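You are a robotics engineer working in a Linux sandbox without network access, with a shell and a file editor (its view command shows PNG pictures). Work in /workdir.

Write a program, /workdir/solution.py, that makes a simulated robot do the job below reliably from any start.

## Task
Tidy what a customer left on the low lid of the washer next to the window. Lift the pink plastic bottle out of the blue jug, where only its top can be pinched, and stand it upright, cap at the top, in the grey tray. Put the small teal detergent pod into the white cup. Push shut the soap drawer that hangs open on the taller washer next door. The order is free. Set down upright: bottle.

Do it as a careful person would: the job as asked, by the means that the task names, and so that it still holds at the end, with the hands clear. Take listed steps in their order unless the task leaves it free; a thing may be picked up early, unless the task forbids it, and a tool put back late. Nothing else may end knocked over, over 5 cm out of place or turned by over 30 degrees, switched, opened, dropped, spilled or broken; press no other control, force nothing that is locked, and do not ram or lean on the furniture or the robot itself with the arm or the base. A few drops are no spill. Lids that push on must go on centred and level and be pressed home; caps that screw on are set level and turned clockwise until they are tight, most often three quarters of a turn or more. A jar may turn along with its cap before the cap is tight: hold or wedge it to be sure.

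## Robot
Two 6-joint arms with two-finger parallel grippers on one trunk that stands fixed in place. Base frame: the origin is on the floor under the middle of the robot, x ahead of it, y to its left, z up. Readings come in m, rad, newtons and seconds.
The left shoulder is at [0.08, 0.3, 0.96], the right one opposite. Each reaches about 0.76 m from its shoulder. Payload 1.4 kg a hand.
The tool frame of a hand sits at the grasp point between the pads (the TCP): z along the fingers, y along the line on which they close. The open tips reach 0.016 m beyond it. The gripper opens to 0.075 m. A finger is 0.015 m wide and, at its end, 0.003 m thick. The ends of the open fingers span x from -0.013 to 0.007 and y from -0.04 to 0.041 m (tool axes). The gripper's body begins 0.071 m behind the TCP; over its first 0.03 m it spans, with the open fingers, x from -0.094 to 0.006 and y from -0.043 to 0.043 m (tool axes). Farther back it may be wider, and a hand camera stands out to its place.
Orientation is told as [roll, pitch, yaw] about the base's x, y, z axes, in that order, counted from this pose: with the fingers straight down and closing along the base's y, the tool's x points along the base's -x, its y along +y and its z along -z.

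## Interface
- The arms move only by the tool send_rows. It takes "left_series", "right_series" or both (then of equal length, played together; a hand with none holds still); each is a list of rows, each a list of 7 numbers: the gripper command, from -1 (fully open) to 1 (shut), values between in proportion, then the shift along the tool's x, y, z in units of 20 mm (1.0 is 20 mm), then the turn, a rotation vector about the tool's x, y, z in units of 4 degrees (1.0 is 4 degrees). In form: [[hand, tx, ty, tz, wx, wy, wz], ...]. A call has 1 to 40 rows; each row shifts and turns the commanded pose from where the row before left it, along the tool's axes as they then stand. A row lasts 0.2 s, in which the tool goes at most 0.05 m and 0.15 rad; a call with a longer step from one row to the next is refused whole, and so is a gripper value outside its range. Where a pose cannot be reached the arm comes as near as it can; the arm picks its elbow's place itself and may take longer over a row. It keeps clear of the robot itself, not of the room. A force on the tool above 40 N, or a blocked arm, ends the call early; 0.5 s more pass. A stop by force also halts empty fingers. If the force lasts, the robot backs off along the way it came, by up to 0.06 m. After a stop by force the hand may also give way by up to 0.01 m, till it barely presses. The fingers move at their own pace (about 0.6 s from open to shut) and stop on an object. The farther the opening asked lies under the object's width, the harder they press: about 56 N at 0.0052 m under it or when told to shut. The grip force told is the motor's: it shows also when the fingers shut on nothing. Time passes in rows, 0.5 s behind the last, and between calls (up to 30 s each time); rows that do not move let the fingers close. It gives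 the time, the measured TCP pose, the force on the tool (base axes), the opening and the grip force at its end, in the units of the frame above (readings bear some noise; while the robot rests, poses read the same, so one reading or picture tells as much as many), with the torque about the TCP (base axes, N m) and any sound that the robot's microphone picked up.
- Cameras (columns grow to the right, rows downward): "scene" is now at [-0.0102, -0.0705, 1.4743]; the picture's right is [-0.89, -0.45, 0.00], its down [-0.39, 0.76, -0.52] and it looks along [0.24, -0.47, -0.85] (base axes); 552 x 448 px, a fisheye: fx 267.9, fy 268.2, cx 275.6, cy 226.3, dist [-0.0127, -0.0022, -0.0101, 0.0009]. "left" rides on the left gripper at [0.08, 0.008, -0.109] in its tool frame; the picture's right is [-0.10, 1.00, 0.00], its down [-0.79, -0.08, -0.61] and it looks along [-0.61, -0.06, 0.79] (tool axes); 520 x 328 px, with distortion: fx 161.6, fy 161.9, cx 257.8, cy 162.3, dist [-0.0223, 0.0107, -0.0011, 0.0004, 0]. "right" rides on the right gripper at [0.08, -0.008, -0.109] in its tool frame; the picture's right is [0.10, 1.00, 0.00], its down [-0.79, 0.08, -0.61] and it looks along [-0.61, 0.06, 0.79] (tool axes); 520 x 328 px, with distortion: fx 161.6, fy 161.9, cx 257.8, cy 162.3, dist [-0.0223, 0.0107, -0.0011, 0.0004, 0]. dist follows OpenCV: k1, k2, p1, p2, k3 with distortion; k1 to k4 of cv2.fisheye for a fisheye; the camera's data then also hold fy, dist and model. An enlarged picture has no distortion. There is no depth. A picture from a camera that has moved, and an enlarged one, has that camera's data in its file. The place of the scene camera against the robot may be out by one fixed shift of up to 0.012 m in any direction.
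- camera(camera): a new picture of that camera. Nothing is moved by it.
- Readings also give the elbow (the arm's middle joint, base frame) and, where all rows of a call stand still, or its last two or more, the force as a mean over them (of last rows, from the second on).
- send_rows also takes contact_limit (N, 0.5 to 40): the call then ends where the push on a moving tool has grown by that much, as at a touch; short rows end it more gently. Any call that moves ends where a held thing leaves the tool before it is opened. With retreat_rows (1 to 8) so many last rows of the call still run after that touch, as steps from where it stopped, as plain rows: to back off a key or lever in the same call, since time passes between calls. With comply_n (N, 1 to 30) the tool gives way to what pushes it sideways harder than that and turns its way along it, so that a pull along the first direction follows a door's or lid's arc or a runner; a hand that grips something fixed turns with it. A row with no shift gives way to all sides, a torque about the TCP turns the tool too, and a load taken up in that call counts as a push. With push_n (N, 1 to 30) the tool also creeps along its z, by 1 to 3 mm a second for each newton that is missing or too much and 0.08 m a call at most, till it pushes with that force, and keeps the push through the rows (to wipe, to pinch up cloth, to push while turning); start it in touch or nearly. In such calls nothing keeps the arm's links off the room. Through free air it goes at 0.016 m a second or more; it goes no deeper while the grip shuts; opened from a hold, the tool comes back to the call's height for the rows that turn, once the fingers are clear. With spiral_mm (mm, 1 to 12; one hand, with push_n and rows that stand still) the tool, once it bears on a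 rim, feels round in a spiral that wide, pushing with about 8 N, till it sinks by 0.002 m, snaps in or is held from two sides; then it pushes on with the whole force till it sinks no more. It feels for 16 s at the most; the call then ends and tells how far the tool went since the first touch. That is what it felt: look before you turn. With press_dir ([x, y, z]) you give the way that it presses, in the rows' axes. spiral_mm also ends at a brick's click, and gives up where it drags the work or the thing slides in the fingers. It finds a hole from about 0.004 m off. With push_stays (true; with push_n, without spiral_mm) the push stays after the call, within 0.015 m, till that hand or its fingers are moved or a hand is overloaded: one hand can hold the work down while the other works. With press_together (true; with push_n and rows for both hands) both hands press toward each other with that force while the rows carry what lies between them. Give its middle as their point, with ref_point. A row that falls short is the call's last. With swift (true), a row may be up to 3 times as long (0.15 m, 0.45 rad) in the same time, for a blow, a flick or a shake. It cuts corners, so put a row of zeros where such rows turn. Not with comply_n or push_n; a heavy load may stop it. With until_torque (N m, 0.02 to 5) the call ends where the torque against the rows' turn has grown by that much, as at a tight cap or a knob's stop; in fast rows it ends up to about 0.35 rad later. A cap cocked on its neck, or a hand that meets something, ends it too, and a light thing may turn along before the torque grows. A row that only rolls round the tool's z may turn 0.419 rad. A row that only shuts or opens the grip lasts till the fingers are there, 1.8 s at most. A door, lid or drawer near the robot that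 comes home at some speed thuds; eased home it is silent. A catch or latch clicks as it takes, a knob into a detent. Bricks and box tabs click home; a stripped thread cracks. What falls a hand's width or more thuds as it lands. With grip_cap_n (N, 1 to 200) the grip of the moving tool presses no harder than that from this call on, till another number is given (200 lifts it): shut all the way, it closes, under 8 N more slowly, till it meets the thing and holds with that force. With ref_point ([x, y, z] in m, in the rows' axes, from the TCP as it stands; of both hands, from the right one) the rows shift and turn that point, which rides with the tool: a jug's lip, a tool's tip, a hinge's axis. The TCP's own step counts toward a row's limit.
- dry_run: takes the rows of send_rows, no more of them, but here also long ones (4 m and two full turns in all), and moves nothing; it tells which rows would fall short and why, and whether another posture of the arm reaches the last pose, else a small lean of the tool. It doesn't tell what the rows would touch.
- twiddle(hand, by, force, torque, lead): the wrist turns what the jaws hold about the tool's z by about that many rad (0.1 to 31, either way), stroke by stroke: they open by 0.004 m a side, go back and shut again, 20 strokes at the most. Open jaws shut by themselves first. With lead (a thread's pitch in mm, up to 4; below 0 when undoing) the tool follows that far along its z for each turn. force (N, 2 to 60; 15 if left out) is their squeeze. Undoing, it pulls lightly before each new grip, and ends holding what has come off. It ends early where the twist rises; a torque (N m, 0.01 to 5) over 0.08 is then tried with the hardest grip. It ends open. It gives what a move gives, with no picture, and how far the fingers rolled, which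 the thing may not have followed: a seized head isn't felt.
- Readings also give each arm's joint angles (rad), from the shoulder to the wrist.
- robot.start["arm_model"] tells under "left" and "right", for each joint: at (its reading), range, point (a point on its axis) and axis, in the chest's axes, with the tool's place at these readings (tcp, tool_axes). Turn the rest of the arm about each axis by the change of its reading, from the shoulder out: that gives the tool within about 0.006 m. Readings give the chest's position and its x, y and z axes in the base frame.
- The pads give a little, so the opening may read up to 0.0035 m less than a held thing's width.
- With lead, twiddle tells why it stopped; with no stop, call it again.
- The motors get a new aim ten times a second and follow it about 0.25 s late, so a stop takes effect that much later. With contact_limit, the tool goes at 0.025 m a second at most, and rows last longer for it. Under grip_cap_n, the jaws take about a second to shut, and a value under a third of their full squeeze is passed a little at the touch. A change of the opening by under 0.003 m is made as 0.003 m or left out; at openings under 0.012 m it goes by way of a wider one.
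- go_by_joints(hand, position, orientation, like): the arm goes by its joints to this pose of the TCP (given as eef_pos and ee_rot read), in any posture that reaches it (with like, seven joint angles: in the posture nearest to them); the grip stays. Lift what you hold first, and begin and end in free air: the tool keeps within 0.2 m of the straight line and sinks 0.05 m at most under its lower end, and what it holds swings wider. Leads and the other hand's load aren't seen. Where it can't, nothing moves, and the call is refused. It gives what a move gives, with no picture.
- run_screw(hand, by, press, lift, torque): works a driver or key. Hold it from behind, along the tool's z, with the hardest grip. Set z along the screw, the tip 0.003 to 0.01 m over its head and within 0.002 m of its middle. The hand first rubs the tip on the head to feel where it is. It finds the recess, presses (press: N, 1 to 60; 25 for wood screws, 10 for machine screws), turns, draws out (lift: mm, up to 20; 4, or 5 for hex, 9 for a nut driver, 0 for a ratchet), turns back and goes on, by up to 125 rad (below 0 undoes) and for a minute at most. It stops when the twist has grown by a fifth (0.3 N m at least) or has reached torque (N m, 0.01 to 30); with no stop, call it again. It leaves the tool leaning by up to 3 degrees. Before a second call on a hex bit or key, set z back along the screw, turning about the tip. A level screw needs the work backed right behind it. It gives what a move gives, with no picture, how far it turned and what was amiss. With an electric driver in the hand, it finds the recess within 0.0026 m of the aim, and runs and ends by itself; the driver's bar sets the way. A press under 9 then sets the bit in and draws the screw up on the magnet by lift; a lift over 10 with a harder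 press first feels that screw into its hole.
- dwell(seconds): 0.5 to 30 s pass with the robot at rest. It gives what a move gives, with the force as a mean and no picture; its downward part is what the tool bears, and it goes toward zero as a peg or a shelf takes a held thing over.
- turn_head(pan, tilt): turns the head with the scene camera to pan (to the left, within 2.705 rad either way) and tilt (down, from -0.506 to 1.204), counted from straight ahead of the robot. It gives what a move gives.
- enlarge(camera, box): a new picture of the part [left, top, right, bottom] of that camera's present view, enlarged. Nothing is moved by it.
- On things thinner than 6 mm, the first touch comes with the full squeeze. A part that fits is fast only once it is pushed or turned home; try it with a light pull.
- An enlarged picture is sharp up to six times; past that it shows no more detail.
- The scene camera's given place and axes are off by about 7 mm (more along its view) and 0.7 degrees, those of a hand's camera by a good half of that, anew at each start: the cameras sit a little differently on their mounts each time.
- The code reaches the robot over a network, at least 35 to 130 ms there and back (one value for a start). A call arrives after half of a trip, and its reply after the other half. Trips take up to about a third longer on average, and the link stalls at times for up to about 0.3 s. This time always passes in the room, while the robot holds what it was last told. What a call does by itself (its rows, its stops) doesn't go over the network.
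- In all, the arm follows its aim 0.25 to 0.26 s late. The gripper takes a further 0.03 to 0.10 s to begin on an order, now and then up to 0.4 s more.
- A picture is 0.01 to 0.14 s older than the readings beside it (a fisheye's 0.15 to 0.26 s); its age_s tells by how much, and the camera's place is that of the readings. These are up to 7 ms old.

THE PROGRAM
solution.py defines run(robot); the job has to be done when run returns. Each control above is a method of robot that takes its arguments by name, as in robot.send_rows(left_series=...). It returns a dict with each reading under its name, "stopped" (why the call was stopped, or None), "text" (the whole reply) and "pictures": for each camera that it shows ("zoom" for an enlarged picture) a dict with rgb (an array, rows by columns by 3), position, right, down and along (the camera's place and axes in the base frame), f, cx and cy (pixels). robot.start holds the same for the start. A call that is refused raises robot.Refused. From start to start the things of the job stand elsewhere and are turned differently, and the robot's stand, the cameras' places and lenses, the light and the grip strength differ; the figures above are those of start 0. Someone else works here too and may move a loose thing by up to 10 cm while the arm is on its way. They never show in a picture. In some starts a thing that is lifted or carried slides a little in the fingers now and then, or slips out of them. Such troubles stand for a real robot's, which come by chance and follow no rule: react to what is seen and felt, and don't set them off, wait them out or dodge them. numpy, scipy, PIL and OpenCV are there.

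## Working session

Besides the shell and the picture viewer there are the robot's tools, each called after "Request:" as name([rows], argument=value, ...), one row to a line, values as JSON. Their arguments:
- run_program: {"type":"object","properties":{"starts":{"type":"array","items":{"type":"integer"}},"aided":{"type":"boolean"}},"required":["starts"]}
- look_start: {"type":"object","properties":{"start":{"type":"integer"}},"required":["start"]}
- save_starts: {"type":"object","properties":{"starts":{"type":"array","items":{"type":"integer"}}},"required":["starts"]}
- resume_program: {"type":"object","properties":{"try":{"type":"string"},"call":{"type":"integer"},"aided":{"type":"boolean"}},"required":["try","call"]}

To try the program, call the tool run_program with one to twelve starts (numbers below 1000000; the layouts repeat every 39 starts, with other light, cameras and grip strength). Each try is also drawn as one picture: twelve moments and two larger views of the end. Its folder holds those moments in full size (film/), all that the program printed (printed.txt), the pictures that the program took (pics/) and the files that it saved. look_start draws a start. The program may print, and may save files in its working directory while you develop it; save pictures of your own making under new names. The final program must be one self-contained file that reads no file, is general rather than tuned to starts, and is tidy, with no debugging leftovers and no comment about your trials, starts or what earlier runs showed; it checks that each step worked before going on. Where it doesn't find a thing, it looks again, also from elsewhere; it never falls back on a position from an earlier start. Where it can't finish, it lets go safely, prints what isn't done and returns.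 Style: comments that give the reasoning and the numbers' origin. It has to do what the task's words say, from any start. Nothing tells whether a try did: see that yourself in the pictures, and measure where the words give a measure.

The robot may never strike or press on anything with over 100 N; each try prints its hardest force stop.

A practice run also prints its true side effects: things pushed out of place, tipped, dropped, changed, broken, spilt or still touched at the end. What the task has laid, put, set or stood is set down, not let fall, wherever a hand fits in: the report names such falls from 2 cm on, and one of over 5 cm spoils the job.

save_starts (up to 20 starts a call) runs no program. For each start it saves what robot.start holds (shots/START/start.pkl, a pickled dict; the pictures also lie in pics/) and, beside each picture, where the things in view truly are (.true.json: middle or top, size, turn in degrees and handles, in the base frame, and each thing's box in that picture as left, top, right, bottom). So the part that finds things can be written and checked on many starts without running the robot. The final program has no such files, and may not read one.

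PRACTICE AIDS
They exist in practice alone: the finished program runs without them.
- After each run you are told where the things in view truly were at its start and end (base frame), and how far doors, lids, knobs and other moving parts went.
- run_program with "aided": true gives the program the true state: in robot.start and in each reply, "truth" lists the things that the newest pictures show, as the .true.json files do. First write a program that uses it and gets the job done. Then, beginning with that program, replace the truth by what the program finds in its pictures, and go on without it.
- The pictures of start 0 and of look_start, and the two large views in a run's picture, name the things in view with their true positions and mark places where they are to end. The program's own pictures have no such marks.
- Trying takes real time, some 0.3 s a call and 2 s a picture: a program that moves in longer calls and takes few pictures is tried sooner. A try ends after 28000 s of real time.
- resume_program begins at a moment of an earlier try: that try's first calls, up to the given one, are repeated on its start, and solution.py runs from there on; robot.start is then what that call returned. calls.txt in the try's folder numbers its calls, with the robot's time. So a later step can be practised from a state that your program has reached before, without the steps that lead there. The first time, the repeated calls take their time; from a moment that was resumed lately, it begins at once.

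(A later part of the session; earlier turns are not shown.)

```bash
cd /workdir/dev; ls; wc -l src/*.py; cat src/f_job.py
```

```text
__pycache__
ba.pkl
ba.py
build.py
cands.pkl
crop.py
dat.py
e1.py
e10.py
e11.py
e12.py
e13.py
e14.py
e2.py
e3.py
e4.py
e5.py
e6.py
e7.py
e8.py
e9.py
ed.py
fake.py
faults_off.py
faults_off2.py
final_025.py
finds.pkl
fing.py
hook.py
kin.py
lib0.py
m.png
m1.png
mask.py
mkset.py
mont.py
names.py
o1.txt
o2.txt
pm.py
podhold.pkl
pose.pkl
raw.py
reach.py
rep.sh
rev.pkl
shares.pkl
show.py
snap.py
sol.py
src
src_012
src_014
src_016
src_018
src_021
src_022
src_023
src_025
t1.py
t2.py
t3.py
t4.py
t5.py
t6.py
table.py
truth.py
u1.py
u10.py
u11.py
u12.py
u13.py
u2.py
u3.py
u4.py
u5.py
u6.py
u7.py
u8.py
u9.py
v1.py
v2.py
v3.py
v4.py
v5.py
v6.py
vis0.py
w1.py
w2.py
w3.py
w4.py
x1.py
x2.py
x3.py
x4.py
x5.py
x6.py
x7.py
x8.py
x9.py
y1.py
y2.py
y3.py
y4.py
y5.py
y6.py
y7.py
y8.py
  121 src/a_geometry.py
  142 src/b_room.py
  462 src/c_vision.py
  432 src/d_arm.py
  245 src/e_plan.py
  603 src/f_job.py
 2005 total
# ---------------------------------------------------------------------------------------------
# The job

LID_MIDDLE = np.array([0.12, 0.02, 0.96])
BETWEEN_PANELS = DRAWER_SHUT + [0, 0.04, 0.12]
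LOOSE_THINGS = ("jug", "tray", "bottle", "cup", "pod")  # the large first: they hide the small
STEPS = {"drawer": "push the drawer shut", "pod": "put the pod into the cup",
         "cup": "put the cup back in its place", "bottle": "stand the bottle in the tray"}
TRIES = 8
# How far (m, rad) a hand may be from where it is thought to be. Unmeasured, that is up to 6
# degrees and, with the head's error, 3 cm; after a look it grows anew with the change of posture.
UNMEASURED, AFTER_TRAVEL, AFTER_GLIDE = (0.015, 0.05), (0.008, 0.025), (0.003, 0.01)


class Job:
    def __init__(self, robot):
        self.robot = robot
        self.things = {}  # where each thing is known to be; what a hand holds is not among them
        self.base = Body("base")
        self.head_place = self.head_target = self.head_pose = None
        self.find_stand(robot.start["pictures"]["scene"])
        self.arms = [Arm(robot, side, self.base, self.things) for side in ("left", "right")]
        self.tool_views = {}  # the last view of each hand that has been put to work
        self.parked = set()
        self.lost = collections.Counter()  # how often each thing has vanished beside a hand
        self.pod_in = None  # the "cup", or only its "mouth"
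        self.homes = {}  # where each thing was first taken from
        self.left, self.tried = [name for name in STEPS if name != "cup"], collections.Counter()

    # Looking

    def picture(self, camera):
        return self.robot.camera(camera=camera)["pictures"][camera]

    def find_stand(self, picture):
        """Finds where the robot stands, from a picture of the head or from others round about."""
        base = locate_robot(picture)
        for pan in (-0.4, 0.3, -1.1, 1.0):
            if base is None:
                self.robot.turn_head(pan=pan, tilt=0.7)
                picture = self.picture("scene")
                base = locate_robot(picture)
        if base is None:
            raise Trouble("the washers are not to be seen")
        self.base.place, self.base.axes = base.place, base.axes
        self.head_place, self.head_target = base.point(picture["position"]), None

    def bodies(self):
        return [*self.things.values(), *(arm.held() for arm in self.arms if arm.load)]

    def face(self, target):
        if not np.array_equal(target, self.head_target):
            ray = (target - self.head_place) @ self.base.axes
            self.robot.turn_head(pan=float(bearing(ray)), tilt=float(np.arcsin(-unit(ray)[2])))
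            self.head_target, self.head_pose = target, None

    def head_look(self, target):
        """An enlarged, corrected head picture of what lies around a point."""
        self.face(target)
        # 130 pixels to each side are 28 degrees, which takes in the whole lid.
        whole = self.robot.start["pictures"]["scene"]
        box = [int(whole[key]) + half for half in (-130, 130) for key in ("cx", "cy")]
        view = head_view(self.robot.enlarge(camera="scene", box=box)["pictures"]["zoom"], self.base)
        view.robot_depth = view.depth_map([cloud for arm in self.arms for cloud in arm.clouds()])
        # The head is only turned with the arms drawn in, when most of the landmarks show.
        if self.head_pose is None:
            if not align(view, [WASHERS], 0.015, 0.012):
                raise Trouble("the head doesn't make out the washers")
            self.head_pose = view.place, view.axes
        view.place, view.axes = self.head_pose
        return view

    def hand_view(self, arm, picture):
        """A hand's new picture, in its tool frame."""
        view = View(picture, *arm.read_pose)
        view.place, view.axes = np.zeros(3), np.eye(3)
        view.mount_place += arm.lens_shift
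        return view

    def measure_lens(self, arm):
        """Each camera sits a few mm off its nominal place, as the fingers in its picture tell."""
        picture = self.robot.enlarge(camera=arm.side, box=[110, 100, 410, 290])["pictures"]["zoom"]
        view = self.hand_view(arm, picture)
        edges = [straight_edge(start, end, outward * np.sign(start[1]) * Y, [1, 1, 1], 6)
                 for rim, outward in ((FINGER_TOP, -1), (FINGER_BOTTOM, 1))
                 for line in fingers(rim, arm.gap) for start, end in zip(line, line[1:])]
        edges = np.vstack(edges)
        shifts = grid(steps(0.009, 0.001), steps(0.009, 0.001), steps(0.012, 0.003))
        shifts = shifts @ view.mount_axes.T
        scores = edge_score(view, edges - np.pad(shifts, ((0, 0), (0, 9)))[:, None], 2, view.image)
        view.place = shifts[(scores.mean(1) - 0.01 * dot(shifts, shifts) / 0.004 ** 2).argmax()]
        fit([view], [Body("fingers", edges=edges)], {view: [0.002] * 3 + [0] * 3}, (4, 3, 2))
        arm.lens_shift = view.place

    def look(self, arm, doubt, target=None):
        """Corrects what is known of a hand's pose, above all against its target, by its camera.

        Gives the view, or None if it shows too little that is known.
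        """
        view = self.hand_view(arm, self.picture(arm.side))
        view.robot_depth = view.depth_map(arm.hand_clouds())
        self.tool_views[arm] = copy.copy(view)
        if arm.carries("bottle"):
            self.check_hold(arm, view)
        if arm.load:
            view.robot_depth = view.depth_map(arm.load.clouds())
        view.place, view.axes = arm.pose()
        # All things serve as landmarks; the head knows better than a far hand where they stand.
        standing = [copy.copy(body) for body in self.things.values()]
        if not align(view, [WASHERS, *standing], *doubt):
            return None
        spreads = {body: resting_spread(body.name, 0.0005 if body.name == target else 0.002)
                   for body in standing}
        fit([view], [WASHERS, *standing], {view: np.repeat(doubt, 3), **spreads}, (4, 3, 3))
        arm.correct(view.place, view.axes)
        return view

    def check_hold(self, arm, view):
        """Finds how the bottle hangs in the fingers: it can slide on their faces and swing."""
        trials = []
        for slide, swing in grid([0, 0.004, 0.008], steps(0.16, 0.08)):
            bottle = copy.copy(arm.load)
            guess = np.r_[-slide * bottle.axes[:, 2], swing * Y]
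            bottle.nudge(guess)
            fit([view], [bottle], {bottle: [0.004, 0.001, 0.004, 0.01, 0.08, 0.01]}, (8, 5, 3),
                moved=guess)
            trials.append((agreement(view, bottle, [])[1], bottle))
        found, bottle = max(trials, key=lambda trial: trial[0])
        if found > max(agreement(view, arm.load, [])[1] + 0.1, 0.6):
            arm.load = bottle

    def watch_bottle(self, arm, view):
        """Corrects a hand by where the head sees its bottle: raised, the hand sees no landmarks."""
        bottle, bodies = arm.held(), self.bodies()
        fit([view], [bottle], {bottle: np.repeat([0.006, 0.025], 3)}, (10, 8, 5, 3, 3), bodies)
        shown, found = agreement(view, bottle, bodies)
        if shown > 0.4 and found > 0.6:
            axes = bottle.axes @ arm.load.axes.T
            arm.correct(bottle.place - axes @ arm.load.place, axes)

    def review(self, view, names=LOOSE_THINGS, enough=0.78, slack=0.0):
        """Checks things against a picture, and seeks those that are unknown or not in their place.

        A thing stays put if enough of its outline shows, or if it is found within slack of the
        line of sight to its place.
        """
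        for name in names:
            if name == "pod" and name in self.missing() and "cup" in self.things:
                self.look_into_cup(view)
            known, bodies = self.things.get(name), self.bodies()
            if not known and name not in self.missing():
                continue
            shown, found = agreement(view, known, bodies) if known else (1, 0)
            if shown < 0.25 or found > enough:
                continue
            body = search_bottle(view, bodies) if name == "bottle" else search(view, name, bodies)
            if body and agreement(view, body, bodies)[1] > found + 0.1:
                if not known or slack < norm(np.cross(body.place - known.place,
                                                      unit(known.place - view.eye))):
                    self.things[name] = body
            elif known and not body and shown > 0.5:
                # Chance edges may match much of a small outline, so there the colour has a say.
                if found < GONE or (name in ("cup", "pod")
                                    and likeness_of(view, known, bodies) < 0.6 * FOUND[name]):
                    del self.things[name]

    def look_into_cup(self, view):
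        """Deep in the cup the pod shows at the near rim; hanging in the mouth, it fills that."""
        middle, rim = (through_mouth(view, self.things["cup"], "pod", self.bodies(), nearer)
                       for nearer in (0, 0.3))
        if rim > 0.015:
            self.pod_in = "mouth" if middle > 0.45 else "cup"

    def survey(self):
        view = self.head_look(LID_MIDDLE)
        for arm in self.arms:
            if arm.carries("bottle"):
                self.watch_bottle(arm, view)
        self.review(view)

    def missing(self):
        known = [body.name for body in self.bodies()] + ["pod"] * bool(self.pod_in)
        return [name for name in LOOSE_THINGS if name not in known]

    def look_at(self, cloud, side):
        """Looks at points from one side, with the camera of the nearest hand that is free to."""
        middle = cloud.mean(0)
        arm = min(self.arms, key=lambda arm: (arm.carries(*CARRIES), norm(middle - arm.pivot)))
        self.call_up(arm)
        path = plan_vantage(arm, self.tool_views[arm], cloud, side)
        if path.places is None:
            return None
        arm.travel(path.places[0], path.axes[0])
        return self.look(arm, AFTER_TRAVEL)

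    def look_down(self, cloud):
        view = self.look_at(cloud, Z)
        if view:
            self.review(view, enough=0.6)

    def look_over_cup(self):
        self.look_down(self.things["cup"].point(round_solid((0.045, 0), (0.045, CUP_HEIGHT))[::6]))

    def seek_drawer(self, view):
        self.things.pop("drawer", None)
        drawer = view and search_drawer(view)
        if drawer:
            self.things["drawer"] = drawer

    def scout(self):
        """Seeks with the hands' cameras what the head has missed: behind things, and in the cup.

        With an arm gone from its parking place, the head also sees what that hid.
        """
        if "drawer" not in self.things:
            run_out = OPEN_DRAWER.point(grid([0, 0.15], [-0.06, 0.06], [0, 0.095]))
            self.seek_drawer(self.look_at(run_out, unit(1.2 * Z - X)))
        for y in (-0.21, 0.0, 0.21):
            if self.missing():
                self.look_down(grid(np.linspace(0, 0.25, 4), y + steps(0.11, 0.11),
                                    [LID, LID + 0.06]))
                self.survey()
        if "pod" in self.missing() and "cup" in self.things:
            self.look_over_cup()

    def take_stock(self):
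        """Looks at everything with the arms out of the way; gives the steps that are left."""
        self.park_both()
        if not self.drawer_is_shut():
            self.seek_drawer(self.head_look(BETWEEN_PANELS))
        self.survey()
        self.scout()
        done = {"drawer": self.drawer_is_shut(),
                "pod": self.pod_in == "cup" and "cup" in self.things,
                "cup": self.cup_is_home(), "bottle": self.bottle_is_in_tray()}
        return [name for name in done if not done[name]]

    def need(self, *names):
        missing = [name for name in names if name not in self.things]
        if missing:
            raise Trouble("not found: " + ", ".join(missing))

    # Moving

    def park(self, arm):
        """Draws the arm in, turned so that it hides as little as may be from the head."""
        if arm.side in self.parked:
            return
        way = bearing(self.base.axes[:, 0]) + arm.sign * np.arange(0, 2.1, 0.25)
        places, axes = arm.drawn_in(way)
        if arm.carries("bottle"):
            places, axes = upright_pose(arm.load, places + 0.1 * heading(way), way)
        postures = arm.solve(places, axes)[0]
        sights = np.vstack([grid([0, 0.15], np.linspace(-0.33, 0.33, 8), [LID]),
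                            grid([-0.14, 0], [0.36, 0.48, 0.6], [0.75, 0.9])])
        rays = unit(sights - self.head_place)
        parts = np.concatenate([arm.chain(postures)[2], places[:, None]], 1) - self.head_place
        passing = norm(np.cross(parts[:, :, None], rays)).min(1)
        hidden = ramp(-passing, -0.14, -0.06).mean(1)
        cramped = ramp(-arm.clearance(postures), -0.06, 0)
        best = np.argmin(hidden + cramped + 0.005 * np.arange(len(way)))
        arm.travel(places[best], axes[best])
        self.parked.add(arm.side)

    def park_both(self):
        for arm in self.arms:
            arm.back_out()
            self.park(arm)

    def call_up(self, arm):
        self.park(self.other(arm))
        self.parked.discard(arm.side)
        if not arm.measured:
            self.measure(arm)

    def measure(self, arm):
        """Finds an arm's errors, 13 cm clear of the washers; after a failure at another pitch."""
        arm.forget_errors()
        way, pitch = arm.way_to(LID_MIDDLE), (0.75, 0.6, 0.9)[len(arm.shunned) % 3]
        far = np.clip((-0.13 - arm.pivot[0]) / np.cos(way), 0.28, 0.5)
        arm.grip(FULL_OPEN)
        arm.travel(arm.pivot + far * heading(way) + 0.1 * Z, hand_axes(way, pitch))
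        self.measure_lens(arm)
        if not self.look(arm, UNMEASURED):
            raise Trouble(f"the {arm.side} hand doesn't make out the washers")
        arm.measured = True

    def confirm(self, arm, target, after_travel=False):
        """Makes sure of the hand's pose and of what is around it; tells if anything was moved."""
        known = dict(self.things)
        if after_travel or arm.carries("bottle"):
            self.survey()
        view = self.look(arm, AFTER_TRAVEL if after_travel else AFTER_GLIDE, target)
        if view is None and target and not arm.carries("bottle"):
            arm.measured = arm.load is not None  # an empty hand is measured anew
            raise Trouble(f"the {arm.side} hand doesn't make out what is before it")
        if view and target != "drawer":
            # From low down against the window, glare and shadow shift an outline by up to 6 mm.
            self.review(view, [name for name in LOOSE_THINGS if name in known], 0.55, 0.008)
        # What vanishes is sought anew, a bystander once and the target three times. If it keeps
        # vanishing when the hand comes near, that is glare or the hand's shadow.
        for name in known.keys() - self.things.keys():
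            self.lost[name] += 1
            if self.lost[name] > (3 if name == target else 1):
                self.things[name] = known[name]
        self.need(*known)
        return any(norm(self.things[name].place - body.place) > 0.006
                   for name, body in known.items())

    def close_in(self, arm, target, plan):
        """Takes the hand along the path that plan() gives, up to just short of its goal.

        Gives the path from the goal on. The target is a thing's name, or None for a bare place.
        """
        looked = False
        for _ in range(6):
            path = plan()
            if path.places is None:
                raise Trouble(f"the {arm.side} arm has no way to the {target or 'lid'}")
            if not looked or not are_near(path.places[0], path.axes[0], *arm.pose()):
                arm.travel(path.places[0], path.axes[0], 0.1 if arm.load else 0.15)
                self.confirm(arm, target, after_travel=True)
                looked = True
                continue
            arm.way_out = path.places[0], path.axes[0]
            kept_to = self.keeping_to(arm, target, path)
            for index in (GOAL - 2, GOAL - 1):
                arm.glide(*kept_to()[index])
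                if self.confirm(arm, target):
                    arm.back_out()
                    break
            else:
                return kept_to()[GOAL:]
        raise Trouble(f"the {arm.side} arm finds no steady way to the {target or 'lid'}")

    def keeping_to(self, arm, target, path):
        """A function that gives a path's poses as later looks place the target and the load."""
        place, load = self.things.get(target, WASHERS).place, arm.load or WASHERS

        def poses():
            aim, now = self.things.get(target, WASHERS), arm.load or WASHERS
            axes = path.axes @ load.axes @ now.axes.T
            shifts = aim.place - place + path.axes @ load.place - axes @ now.place
            return list(zip(path.places + shifts, axes))
        return poses

    def take(self, arm, name, plan):
        """Pinches a thing by the path that plan() gives, and lifts it along the rest of that."""
        pinch = PINCHES[name]
        self.call_up(arm)
        arm.grip(pinch.opening)
        way_on = self.close_in(arm, name, plan)
        arm.glide(*way_on[0])
        arm.grip(pinch.shut, pinch.force)
        arm.tighten(2.5)
        if not arm.holds() or arm.gap > pinch.widest:
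            arm.grip(pinch.opening)
            raise Trouble(f"the fingers got no proper hold of the {name}")
        self.homes.setdefault(name, self.things[name].place)
        arm.note_held(self.things.pop(name))
        arm.way_out = way_on[-1]
        for pose in way_on[1:]:
            arm.glide(*pose, within=0.003)
        arm.way_out = None

    def release(self, arm, way_on):
        """Lets go and draws the hand back; gives the thing as it was let go."""
        body, arm.load = arm.held(), None
        arm.grip(PINCHES[body.name].opening)
        arm.way_out = way_on[-1]
        arm.glide(*way_on[2], 0.04, 0.004)
        arm.back_out()
        return body

    def stand(self, arm, target, spots):
        """Stands what the hand carries upright on the best of the places that spots() gives."""
        self.set_down(arm, self.close_in(arm, target, lambda: plan_lowering(arm, *spots())))

    def set_down(self, arm, way_on):
        """Aimed 5 mm too low and with no lead, the soft arm sinks till the floor bears the load."""
        place, axes = way_on[0]
        arm.follow([arm.solve(place - 0.005 * Z, axes)[0]], 0.025)
        self.look(arm, AFTER_GLIDE)
        body = self.release(arm, way_on)
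        floor = floor_under(body.place, self.bodies())
        self.things[body.name] = Body(body.name, [*body.place[:2], floor])

    def hand_over(self, arm):
        """Sets what a hand holds on a free place of the lid, in reach of the other arm."""
        self.stand(arm, None, lambda: free_spots(self.things, self.other(arm)))

    def let_go(self, arm):
        """Gives a thing up: lowers it onto the freest place of the lid, with no need of a look."""
        path = plan_upright(arm, arm.load, *free_spots(self.things, arm), TRAY_HEIGHT)
        if path.places is None:
            raise Trouble(f"there is no safe place for the {arm.load.name}")
        self.parked.discard(arm.side)
        arm.travel(path.places[-1], path.axes[-1], 0.1)
        self.set_down(arm, list(zip(path.places, path.axes))[GOAL::-1])

    def carrier(self):
        return next((arm for arm in self.arms if arm.load), None)

    def nearest(self, place):
        return min(self.arms, key=lambda arm: norm(place - arm.pivot))

    def fittest(self, plan):
        return max(self.arms, key=lambda arm: plan(arm).worth)

    def other(self, arm):
        return self.arms[1 - self.arms.index(arm)]

    # The three steps

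    def drawer_is_shut(self):
        return "drawer" in self.things and self.things["drawer"].place[0] > DRAWER_SHUT[0] - 0.003

    def shut_drawer(self):
        self.need("drawer")
        arm = self.fittest(plan_push)
        self.call_up(arm)
        arm.grip(0, 20)
        home, axes = self.close_in(arm, "drawer", lambda: plan_push(arm))[-1]
        arm.glide(home - 0.012 * X, axes, 0.04, 0.005)
        # The last bit goes slowly, till the catch has clicked or the washer stops the drawer.
        beyond = arm.solve(home + OVERSHOOT * X, axes)[0]
        for force in (15, 24, 32):
            arm.command([arm.leading(beyond)], 0.01, contact_limit=force)
            if "click" in arm.heard:
                break
        arm.way_out = home - 0.07 * X, axes
        arm.back_out()
        # Whether it is shut is for the head to say; till then it is taken to be a little open.
        self.things["drawer"].place = DRAWER_SHUT - 0.01 * X

    def make_way(self, arm, room):
        """Draws the pod out or sets the cup aside, if its pinch then has more than this room."""
        pod, cup = self.things["pod"], self.things["cup"]

        def room_with(moved):
            then = arm.supposing(**{moved.name: moved})
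            after = min(plan_pod_grasp(then, then.things["pod"]).room,
                        plan_pod_release(then).room, 0.015)
            if after <= room:
                return after
            return min(after, plan_pod_drag(arm, moved.place).room if moved.name == "pod"
                       else plan_lift(arm, "cup", moved.place[None], np.ones(1)).worth)

        best = None
        for moved in other_places(arm, pod) + other_places(arm, cup):
            gained = room_with(moved)
            if gained > room + 0.002:
                room, best = gained, moved
        if best and best.name == "pod":
            self.drag_pod(arm, best.place)
        elif best:
            self.move_cup(best.place)
        return best is not None

    def cup_is_home(self):
        if "cup" not in self.homes:
            return True
        return "cup" in self.things and norm(self.things["cup"].place - self.homes["cup"]) < 0.03

    def move_cup(self, place):
        def spots():
            return free_spots(arm.supposing(cup=None).things, arm, place)

        arm = self.carrier() or self.nearest(place)
        if not arm.load:
            self.need("cup")
            self.take(arm, "cup", lambda: plan_lift(arm, "cup", *spots()))
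        self.call_up(arm)
        self.stand(arm, None, spots)

    def drag_pod(self, arm, place):
        self.call_up(arm)
        arm.grip(0, 20)
        way_on = self.close_in(arm, "pod", lambda: plan_pod_drag(arm, place))
        del self.things["pod"]
        arm.way_out = way_on[-1]
        for pose in way_on[:-1]:
            arm.glide(*pose, 0.04, 0.003)
        arm.back_out()
        arm.grip(PINCHES["pod"].opening)

    def fetch_pod(self):
        self.need("pod")
        grasps = {arm: plan_pod_grasp(arm, self.things["pod"]) for arm in self.arms}
        arm = max(self.arms, key=lambda arm: (min(grasps[arm].worth, plan_pod_release(arm).worth),
                                              arm is self.nearest(self.things["pod"].place)))
        if grasps[arm].room > 0.008 or not self.make_way(arm, grasps[arm].room):
            self.take(arm, "pod", lambda: plan_pod_grasp(arm, self.things["pod"]))

    def press_pod_in(self):
        arm = self.fittest(plan_pod_press)
        self.call_up(arm)
        arm.grip(0, 20)
        place, axes = self.close_in(arm, "cup", lambda: plan_pod_press(arm))[0]
        self.pod_in = None
        arm.glide(place, axes, within=0.005)
        arm.back_out()
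        arm.grip(PINCHES["pod"].opening)

    def put_pod_in_cup(self):
        self.need("cup")
        if self.pod_in == "mouth":
            self.press_pod_in()
        else:
            if not self.carrier():
                self.fetch_pod()
            arm = self.carrier()
            if not arm:
                return
            self.call_up(arm)
            if plan_pod_release(arm).places is None:
                self.hand_over(arm)
                return
            way_on = self.close_in(arm, "cup", lambda: plan_pod_release(arm))
            arm.glide(*way_on[0])
            self.release(arm, way_on)
        self.look_over_cup()

    def bottle_is_in_tray(self):
        if "bottle" not in self.things or "tray" not in self.things:
            return False
        local = (self.things["bottle"].place - self.things["tray"].place) @ self.things["tray"].axes
        return np.all(np.abs(local[:2]) < TRAY_HALF - BOTTLE_RADIUS + 0.008)

    def fetch_bottle(self):
        """Lifts the bottle; tells whether it is to be set down for the other arm."""
        self.need("bottle")
        options = [(arm, lambda: tray_spots(self.things)) for arm in self.arms]
        worths = [plan_lift(arm, "bottle", *spots()).worth for arm, spots in options]
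        # Where no arm reaches both the bottle and the tray well, one sets it down for the other.
        if max(worths) < 0.008:
            options += [(arm, lambda taker=self.other(arm): free_spots(self.things, taker))
                        for arm in self.arms]
            worths += [plan_lift(arm, "bottle", *spots()).worth - 0.012
                       for arm, spots in options[2:]]
        arm, spots = options[np.argmax(worths)]
        self.take(arm, "bottle", lambda: plan_lift(arm, "bottle", *spots()))
        self.confirm(arm, None)
        return np.argmax(worths) >= len(self.arms)

    def move_bottle(self):
        self.need("tray")
        relay = not self.carrier() and self.fetch_bottle()
        arm = self.carrier()
        self.call_up(arm)
        if relay or plan_lowering(arm, *tray_spots(self.things)).places is None:
            self.hand_over(arm)
        else:
            self.stand(arm, "tray", lambda: tray_spots(self.things))

    def advance(self):
        """Takes stock and does one step; tells whether there was one left to try."""
        self.left = self.take_stock()
        names = [name for name in self.left if self.tried[name] < TRIES]
        if "pod" in names and "cup" in names:
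            names.remove("cup")
        arm = self.carrier()
        if arm and arm.load.name not in names:
            self.let_go(arm)
        elif names:
            # A step that has failed waits its turn: another may clear its way.
            name = arm.load.name if arm else min(names, key=self.tried.__getitem__)
            self.tried[name] += 1
            {"drawer": self.shut_drawer, "pod": self.put_pod_in_cup,
             "cup": lambda: self.move_cup(self.homes["cup"]), "bottle": self.move_bottle}[name]()
        return bool(arm or names)

    def work(self):
        for arm in self.arms:
            arm.glide(*arm.drawn_in(arm.way_to(arm.pose()[0])), 0.15, 0.02)
        self.park_both()
        # One panel alone fixes the stand poorly, and the arms may have hidden the other till now.
        self.face(BETWEEN_PANELS)
        self.find_stand(self.picture("scene"))
        for _ in range(len(STEPS) * TRIES + 3):
            try:
                if not self.advance():
                    break
            except (Trouble, self.robot.Refused) as trouble:
                print(f"Looking again: {trouble}.")
                for arm in self.arms:
                    if arm.side not in self.parked:
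                        arm.shunned.append(arm.way_out or arm.pose())
        self.park_both()
        if self.carrier():
            self.let_go(self.carrier())
            self.park_both()


def run(robot):
    job = None
    try:
        job = Job(robot)
        job.work()
    except (Trouble, robot.Refused) as trouble:
        print(f"Giving up: {trouble}.")
    left = job.left if job else STEPS.keys() - {"cup"}
    print("Not done: " + "; ".join(STEPS[name] for name in left) if left else "All done.")
```

```bash
cd /workdir/dev; cat src/a_geometry.py src/b_room.py
```

```text
"""Tidy the low washer: drawer shut, pod into the cup, bottle out of the jug into the tray.

All work is done in the washer's frame: the origin lies on the floor under the low washer's
door, x points into the washer, y to the left, z up. The printed control panels are fixed
landmarks in that frame. Every picture, of the head or of a hand, is matched against them and
against the outlines of the things, which tells where the camera and the things truly are.
So the errors of the cameras' mounts and of the soft arms drop out.

The job is a loop: draw the arms in, look at everything, and do one of the steps that the pictures
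show to be left. That checks each step, and also answers a slip or a thing that someone has moved.
"""
import collections
import copy
import itertools

import cv2
import numpy as np
from scipy.spatial.transform import Rotation

X, Y, Z = np.eye(3)


class Trouble(Exception):
    """A step went otherwise than planned; the job looks again and plans anew."""


# ---------------------------------------------------------------------------------------------
# Geometry

def norm(v):
    return np.linalg.norm(v, axis=-1)


def unit(v):
    return v / np.maximum(norm(v), 1e-9)[..., None]


def dot(a, b):
    return (a * b).sum(-1)


def heading(angle):
    """Level unit vectors."""
    return np.stack([np.cos(angle), np.sin(angle), np.zeros_like(angle)], -1)


def bearing(v):
    return np.arctan2(v[..., 1], v[..., 0])


def turn(vector):
    """Rotation matrices of rotation vectors."""
    vector = np.asarray(vector, float)
    return Rotation.from_rotvec(vector.reshape(-1, 3)).as_matrix().reshape(vector.shape + (3,))


def turn_vector(matrix):
    return Rotation.from_matrix(matrix).as_rotvec()


def rotated(matrix, v):
    return (matrix @ np.asarray(v)[..., None])[..., 0]


def grid(*values):
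    """All combinations of the values, one to a row."""
    return np.stack(np.meshgrid(*values, indexing="ij"), -1).reshape(-1, len(values))


def steps(half, step):
    """Values from about -half to half."""
    count = int(round(half / step))
    return step * np.arange(-count, count + 1)


def ramp(value, low, high):
    return np.clip((value - low) / (high - low), 0, 1)


def round_solid(*profile):
    """Points on a solid of revolution about z, from (radius, height) pairs."""
    around = heading(np.linspace(0, 2 * np.pi, 36, endpoint=False))
    return np.vstack([radius * around + height * Z for radius, height in profile])


def square_solid(*profile):
    """Points on a solid with rounded corners, from (half x, half y, corner radius, height)."""
    around = heading(np.radians(grid([0, 90, 180, 270], [1, 23, 45, 67, 89]).sum(1)))
    return np.vstack([np.sign(around) * [x - corner, y - corner, 0] + corner * around + height * Z
                      for x, y, corner, height in profile])


# An edge point is a row of 12 numbers: its place, the edge's direction, the way out of the
# patch that the edge bounds, and the step in RGB on going that way (zeros where any will do).

def edge_points(*columns):
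    return np.concatenate(np.broadcast_arrays(*(np.asarray(c, float) for c in columns)), -1)


def straight_edge(start, end, outward, contrast, count):
    share = (np.arange(count)[:, None] + 0.5) / count
    return edge_points(start + share * (end - start), unit(end - start), outward, contrast)


def outline(cloud, eye, contrast, count):
    """Evenly spaced edge points on the silhouette of a convex cloud, as seen from the eye."""
    centre = cloud.mean(0)
    ahead = unit(centre - eye)
    across = unit(np.cross(ahead, [0.001, 0, 1]))
    rays = cloud - eye
    flat = rays @ np.column_stack([across, np.cross(ahead, across)])
    flat /= np.maximum(rays @ ahead, 1e-3)[:, None]
    hull = cv2.convexHull(flat.astype(np.float32), returnPoints=False)[:, 0]
    hull = np.r_[hull, hull[0]]
    length = np.r_[0, np.cumsum(norm(np.diff(unit(rays[hull]), axis=0)))]
    along = np.interp((np.arange(count) + 0.5) / count * length[-1], length, np.arange(len(hull)))
    start, end = cloud[hull[along.astype(int)]], cloud[hull[along.astype(int) + 1]]
    points = start + (along % 1)[:, None] * (end - start)
    return edge_points(points, unit(end - start), unit(points - centre), contrast)


# ---------------------------------------------------------------------------------------------
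# What the washers and the things look like. The lengths (m) and colours were measured in the
# cameras' pictures; the colours only give the direction of the step across an edge.

LID = 0.905  # the height of the low lid
WHITE, GREY, BLACK = np.array([[210, 208, 205], [150, 152, 165], [20, 15, 15]])
TEAL, YELLOW, BLUE, PINK = np.array([[60, 135, 130], [200, 185, 90],
                                     [35, 65, 150], [210, 182, 205]])
PANEL_SLOPE = 0.1605
TALL_PANEL = np.array([-0.2902, 0.5492, -0.037])  # the tall washer's panel from the low one's
WASHER_PITCH = 0.69

JUG_HEIGHT, JUG_RADIUS = 0.13, 0.046
CUP_HEIGHT, CUP_RADIUS = 0.085, 0.031
TRAY_HEIGHT, TRAY_HALF = 0.06, np.array([0.075, 0.095])
POD_HEIGHT, POD_WIDTH = 0.019, 0.043
BOTTLE_RADIUS, CAP_RADIUS = 0.034, 0.018
NECK, CAP_BOTTOM, CAP_TOP = 0.171, 0.179, 0.201
CAP_MIDDLE = (CAP_BOTTOM + CAP_TOP) / 2
FLOOR_THICKNESS = 0.004  # of the jug and of the tray
DRAWER_SHUT = np.array([-0.022, 0.426, 0.756])  # the middle of its front's lower edge

# Boxes (low corner, high corner) that the arms keep out of.
FURNITURE = {
    "lid": ([-0.010, -0.345, 0], [1, 0.345, LID]),
    "tower": ([0.275, -0.345, 0], [1, 0.345, 1.18]),
    "coin tray": ([0.250, -0.290, 0], [1, -0.180, 0.98]),
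    "tall washer": ([-0.015, 0.345, 0], [1, 2, 1.15]),
    "door": ([-0.085, -0.240, 0], [0, 0.240, 0.80]),
    "tall washer's door": ([-0.085, 0.450, 0], [0, 0.930, 0.75]),
    "window": ([-2, -1, 0], [1, -0.400, 2.5]),
}


def on_panel(y, z):
    """A point on the low washer's control panel, which leans back."""
    return np.array([0.2908 + PANEL_SLOPE * (z - 0.964), y, z])


def landmark_edges():
    """The borders of what is printed on the two washers."""
    up = unit(np.array([PANEL_SLOPE, 0, 1]))

    def border(corners, contrast, sides=4, place=on_panel):
        """Corners (y, z) go round the patch anticlockwise, as seen from the front."""
        points = [place(*corner) for corner in corners]
        edges = []
        for start, end in list(zip(points, points[1:] + points[:1]))[:sides]:
            count = max(2, int(norm(end - start) / 0.012))
            edges.append(straight_edge(start, end, np.cross(X, end - start), contrast, count))
        return np.vstack(edges)

    def box(left, right, bottom, top):
        return [(left, bottom), (right, bottom), (right, top), (left, top)]

    left, right, bottom, top, low, high = 0.3031, -0.0467, 0.9433, 1.0791, 1.039, 1.0515
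    angle = np.linspace(0, 2 * np.pi, 12, endpoint=False)[:, None]
    spoke = np.cos(angle) * Y + np.sin(angle) * up
    panel = np.vstack([
        # The teal field, its stepped border with the white band above, and that band.
        border([(left, low), (left, bottom), (right, bottom), (right, high)], GREY - TEAL, 3),
        border([(right, high), (0.1282, high), (0.1492, low), (left, low)], WHITE - TEAL, 3),
        border([(right, high), (right, top), (left, top), (left, low)], GREY - WHITE, 3),
        border(box(0.0569, -0.0104, 1.0038, 1.0357), TEAL - BLACK),    # price display
        border(box(-0.0667, -0.1669, 0.9464, 1.0748), GREY - WHITE),   # sticker, and its logo
        edge_points(on_panel(-0.1169, 1.0506) + 0.0178 * spoke, np.cross(X, spoke), spoke,
                    WHITE - TEAL)])
    label = border(box(0.1518, -0.148, 0.8303, 0.8501), GREY - YELLOW,
                   place=lambda y, z: np.array([-0.008, y, z]))
    return np.vstack([panel, panel + np.r_[TALL_PANEL, np.zeros(9)],
                      label, label + np.r_[WASHER_PITCH * Y, np.zeros(9)]])


LANDMARKS = landmark_edges()

# The convex parts of each thing, from its foot: (points, colour step outward, edge points).
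PARTS = {
    "jug": [(round_solid((0.038, 0), (JUG_RADIUS, JUG_HEIGHT)), GREY - BLUE, 60)],
    "cup": [(round_solid((0.025, 0), (CUP_RADIUS, CUP_HEIGHT)), [0, 0, 0], 56),
            (round_solid((CUP_RADIUS, CUP_HEIGHT)), [0, 0, 0], 24)],
    "pod": [(square_solid((0.015, 0.015, 0.007, 0.002), (0.020, 0.020, 0.008, 0.0095),
                          (0.018, 0.018, 0.008, 0.015), (0.012, 0.012, 0.007, POD_HEIGHT)),
             GREY - TEAL, 40)],
    "tray": [(square_solid((*TRAY_HALF - 0.004, 0.012, 0), (*TRAY_HALF, 0.012, TRAY_HEIGHT)),
              [0, 0, 0], 24),
             (square_solid((*TRAY_HALF - 0.001, 0.012, TRAY_HEIGHT)), [0, 0, 0], 72)],
    "bottle": [(round_solid((0.031, 0), (BOTTLE_RADIUS, 0.005), (BOTTLE_RADIUS, 0.130),
                            (0.0331, 0.136), (0.0312, 0.140), (0.0163, NECK)), GREY - PINK, 110),
               (round_solid((CAP_RADIUS, CAP_BOTTOM), (CAP_RADIUS, CAP_TOP)), [0, 0, 0], 24)],
    "drawer": [(grid([0, 0.014], [-0.062, 0.062], [0, 0.095]), [0, 0, 0], 50),
               (grid([-0.019, 0], [-0.039, 0.039], [0.051, 0.057]), [0, 0, 0], 30)],
}


class Body:
    """Something rigid with a place and axes, which a fit may shift and turn."""

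    def __init__(self, name, place=(0, 0, 0), axes=np.eye(3), edges=None):
        self.name, self.place, self.axes = name, np.array(place, float), np.array(axes)
        self.fixed_edges = edges

    @property
    def hinge(self):
        """What it turns about: the bottle about its cap, by which it is held."""
        return self.point(CAP_MIDDLE * Z) if self.name == "bottle" else self.place

    def nudge(self, step):
        rotation = turn(step[3:])
        self.place = self.hinge + step[:3] + rotation @ (self.place - self.hinge)
        self.axes = rotation @ self.axes

    def point(self, local):
        return self.place + np.asarray(local) @ self.axes.T

    def clouds(self):
        return [self.point(cloud) for cloud, _, _ in PARTS.get(self.name, [])]

    def screens(self, eye):
        """Clouds that hide what is behind them; a vessel's halves, as things stand between."""
        if self.name not in ("jug", "tray", "cup"):
            return self.clouds()
        cloud = self.clouds()[0]
        return [cloud[(cloud - self.place) @ heading(bearing(eye - self.place)) * side > -0.005]
                for side in (1, -1)]

    def edges(self, eye):
        """The edge points that a camera at the eye should see."""
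        if self.fixed_edges is None:
            edges = np.vstack([outline(self.point(cloud), eye, contrast, count)
                               for cloud, contrast, count in PARTS[self.name]])
            # Where the bottle's two parts meet there is no silhouette.
            height = (edges[:, :3] - self.place) @ self.axes[:, 2]
            return edges[(height < NECK - 1e-4) | (height > CAP_BOTTOM + 1e-4)]
        place, along, outward, contrast = np.split(self.fixed_edges, 4, axis=1)
        return edge_points(self.point(place), along @ self.axes.T, outward @ self.axes.T, contrast)


WASHERS = Body("washers", edges=LANDMARKS)
# Till the drawer is found, the arms keep clear of all that it could fill.
OPEN_DRAWER = Body("drawer", DRAWER_SHUT - 0.15 * X)
```

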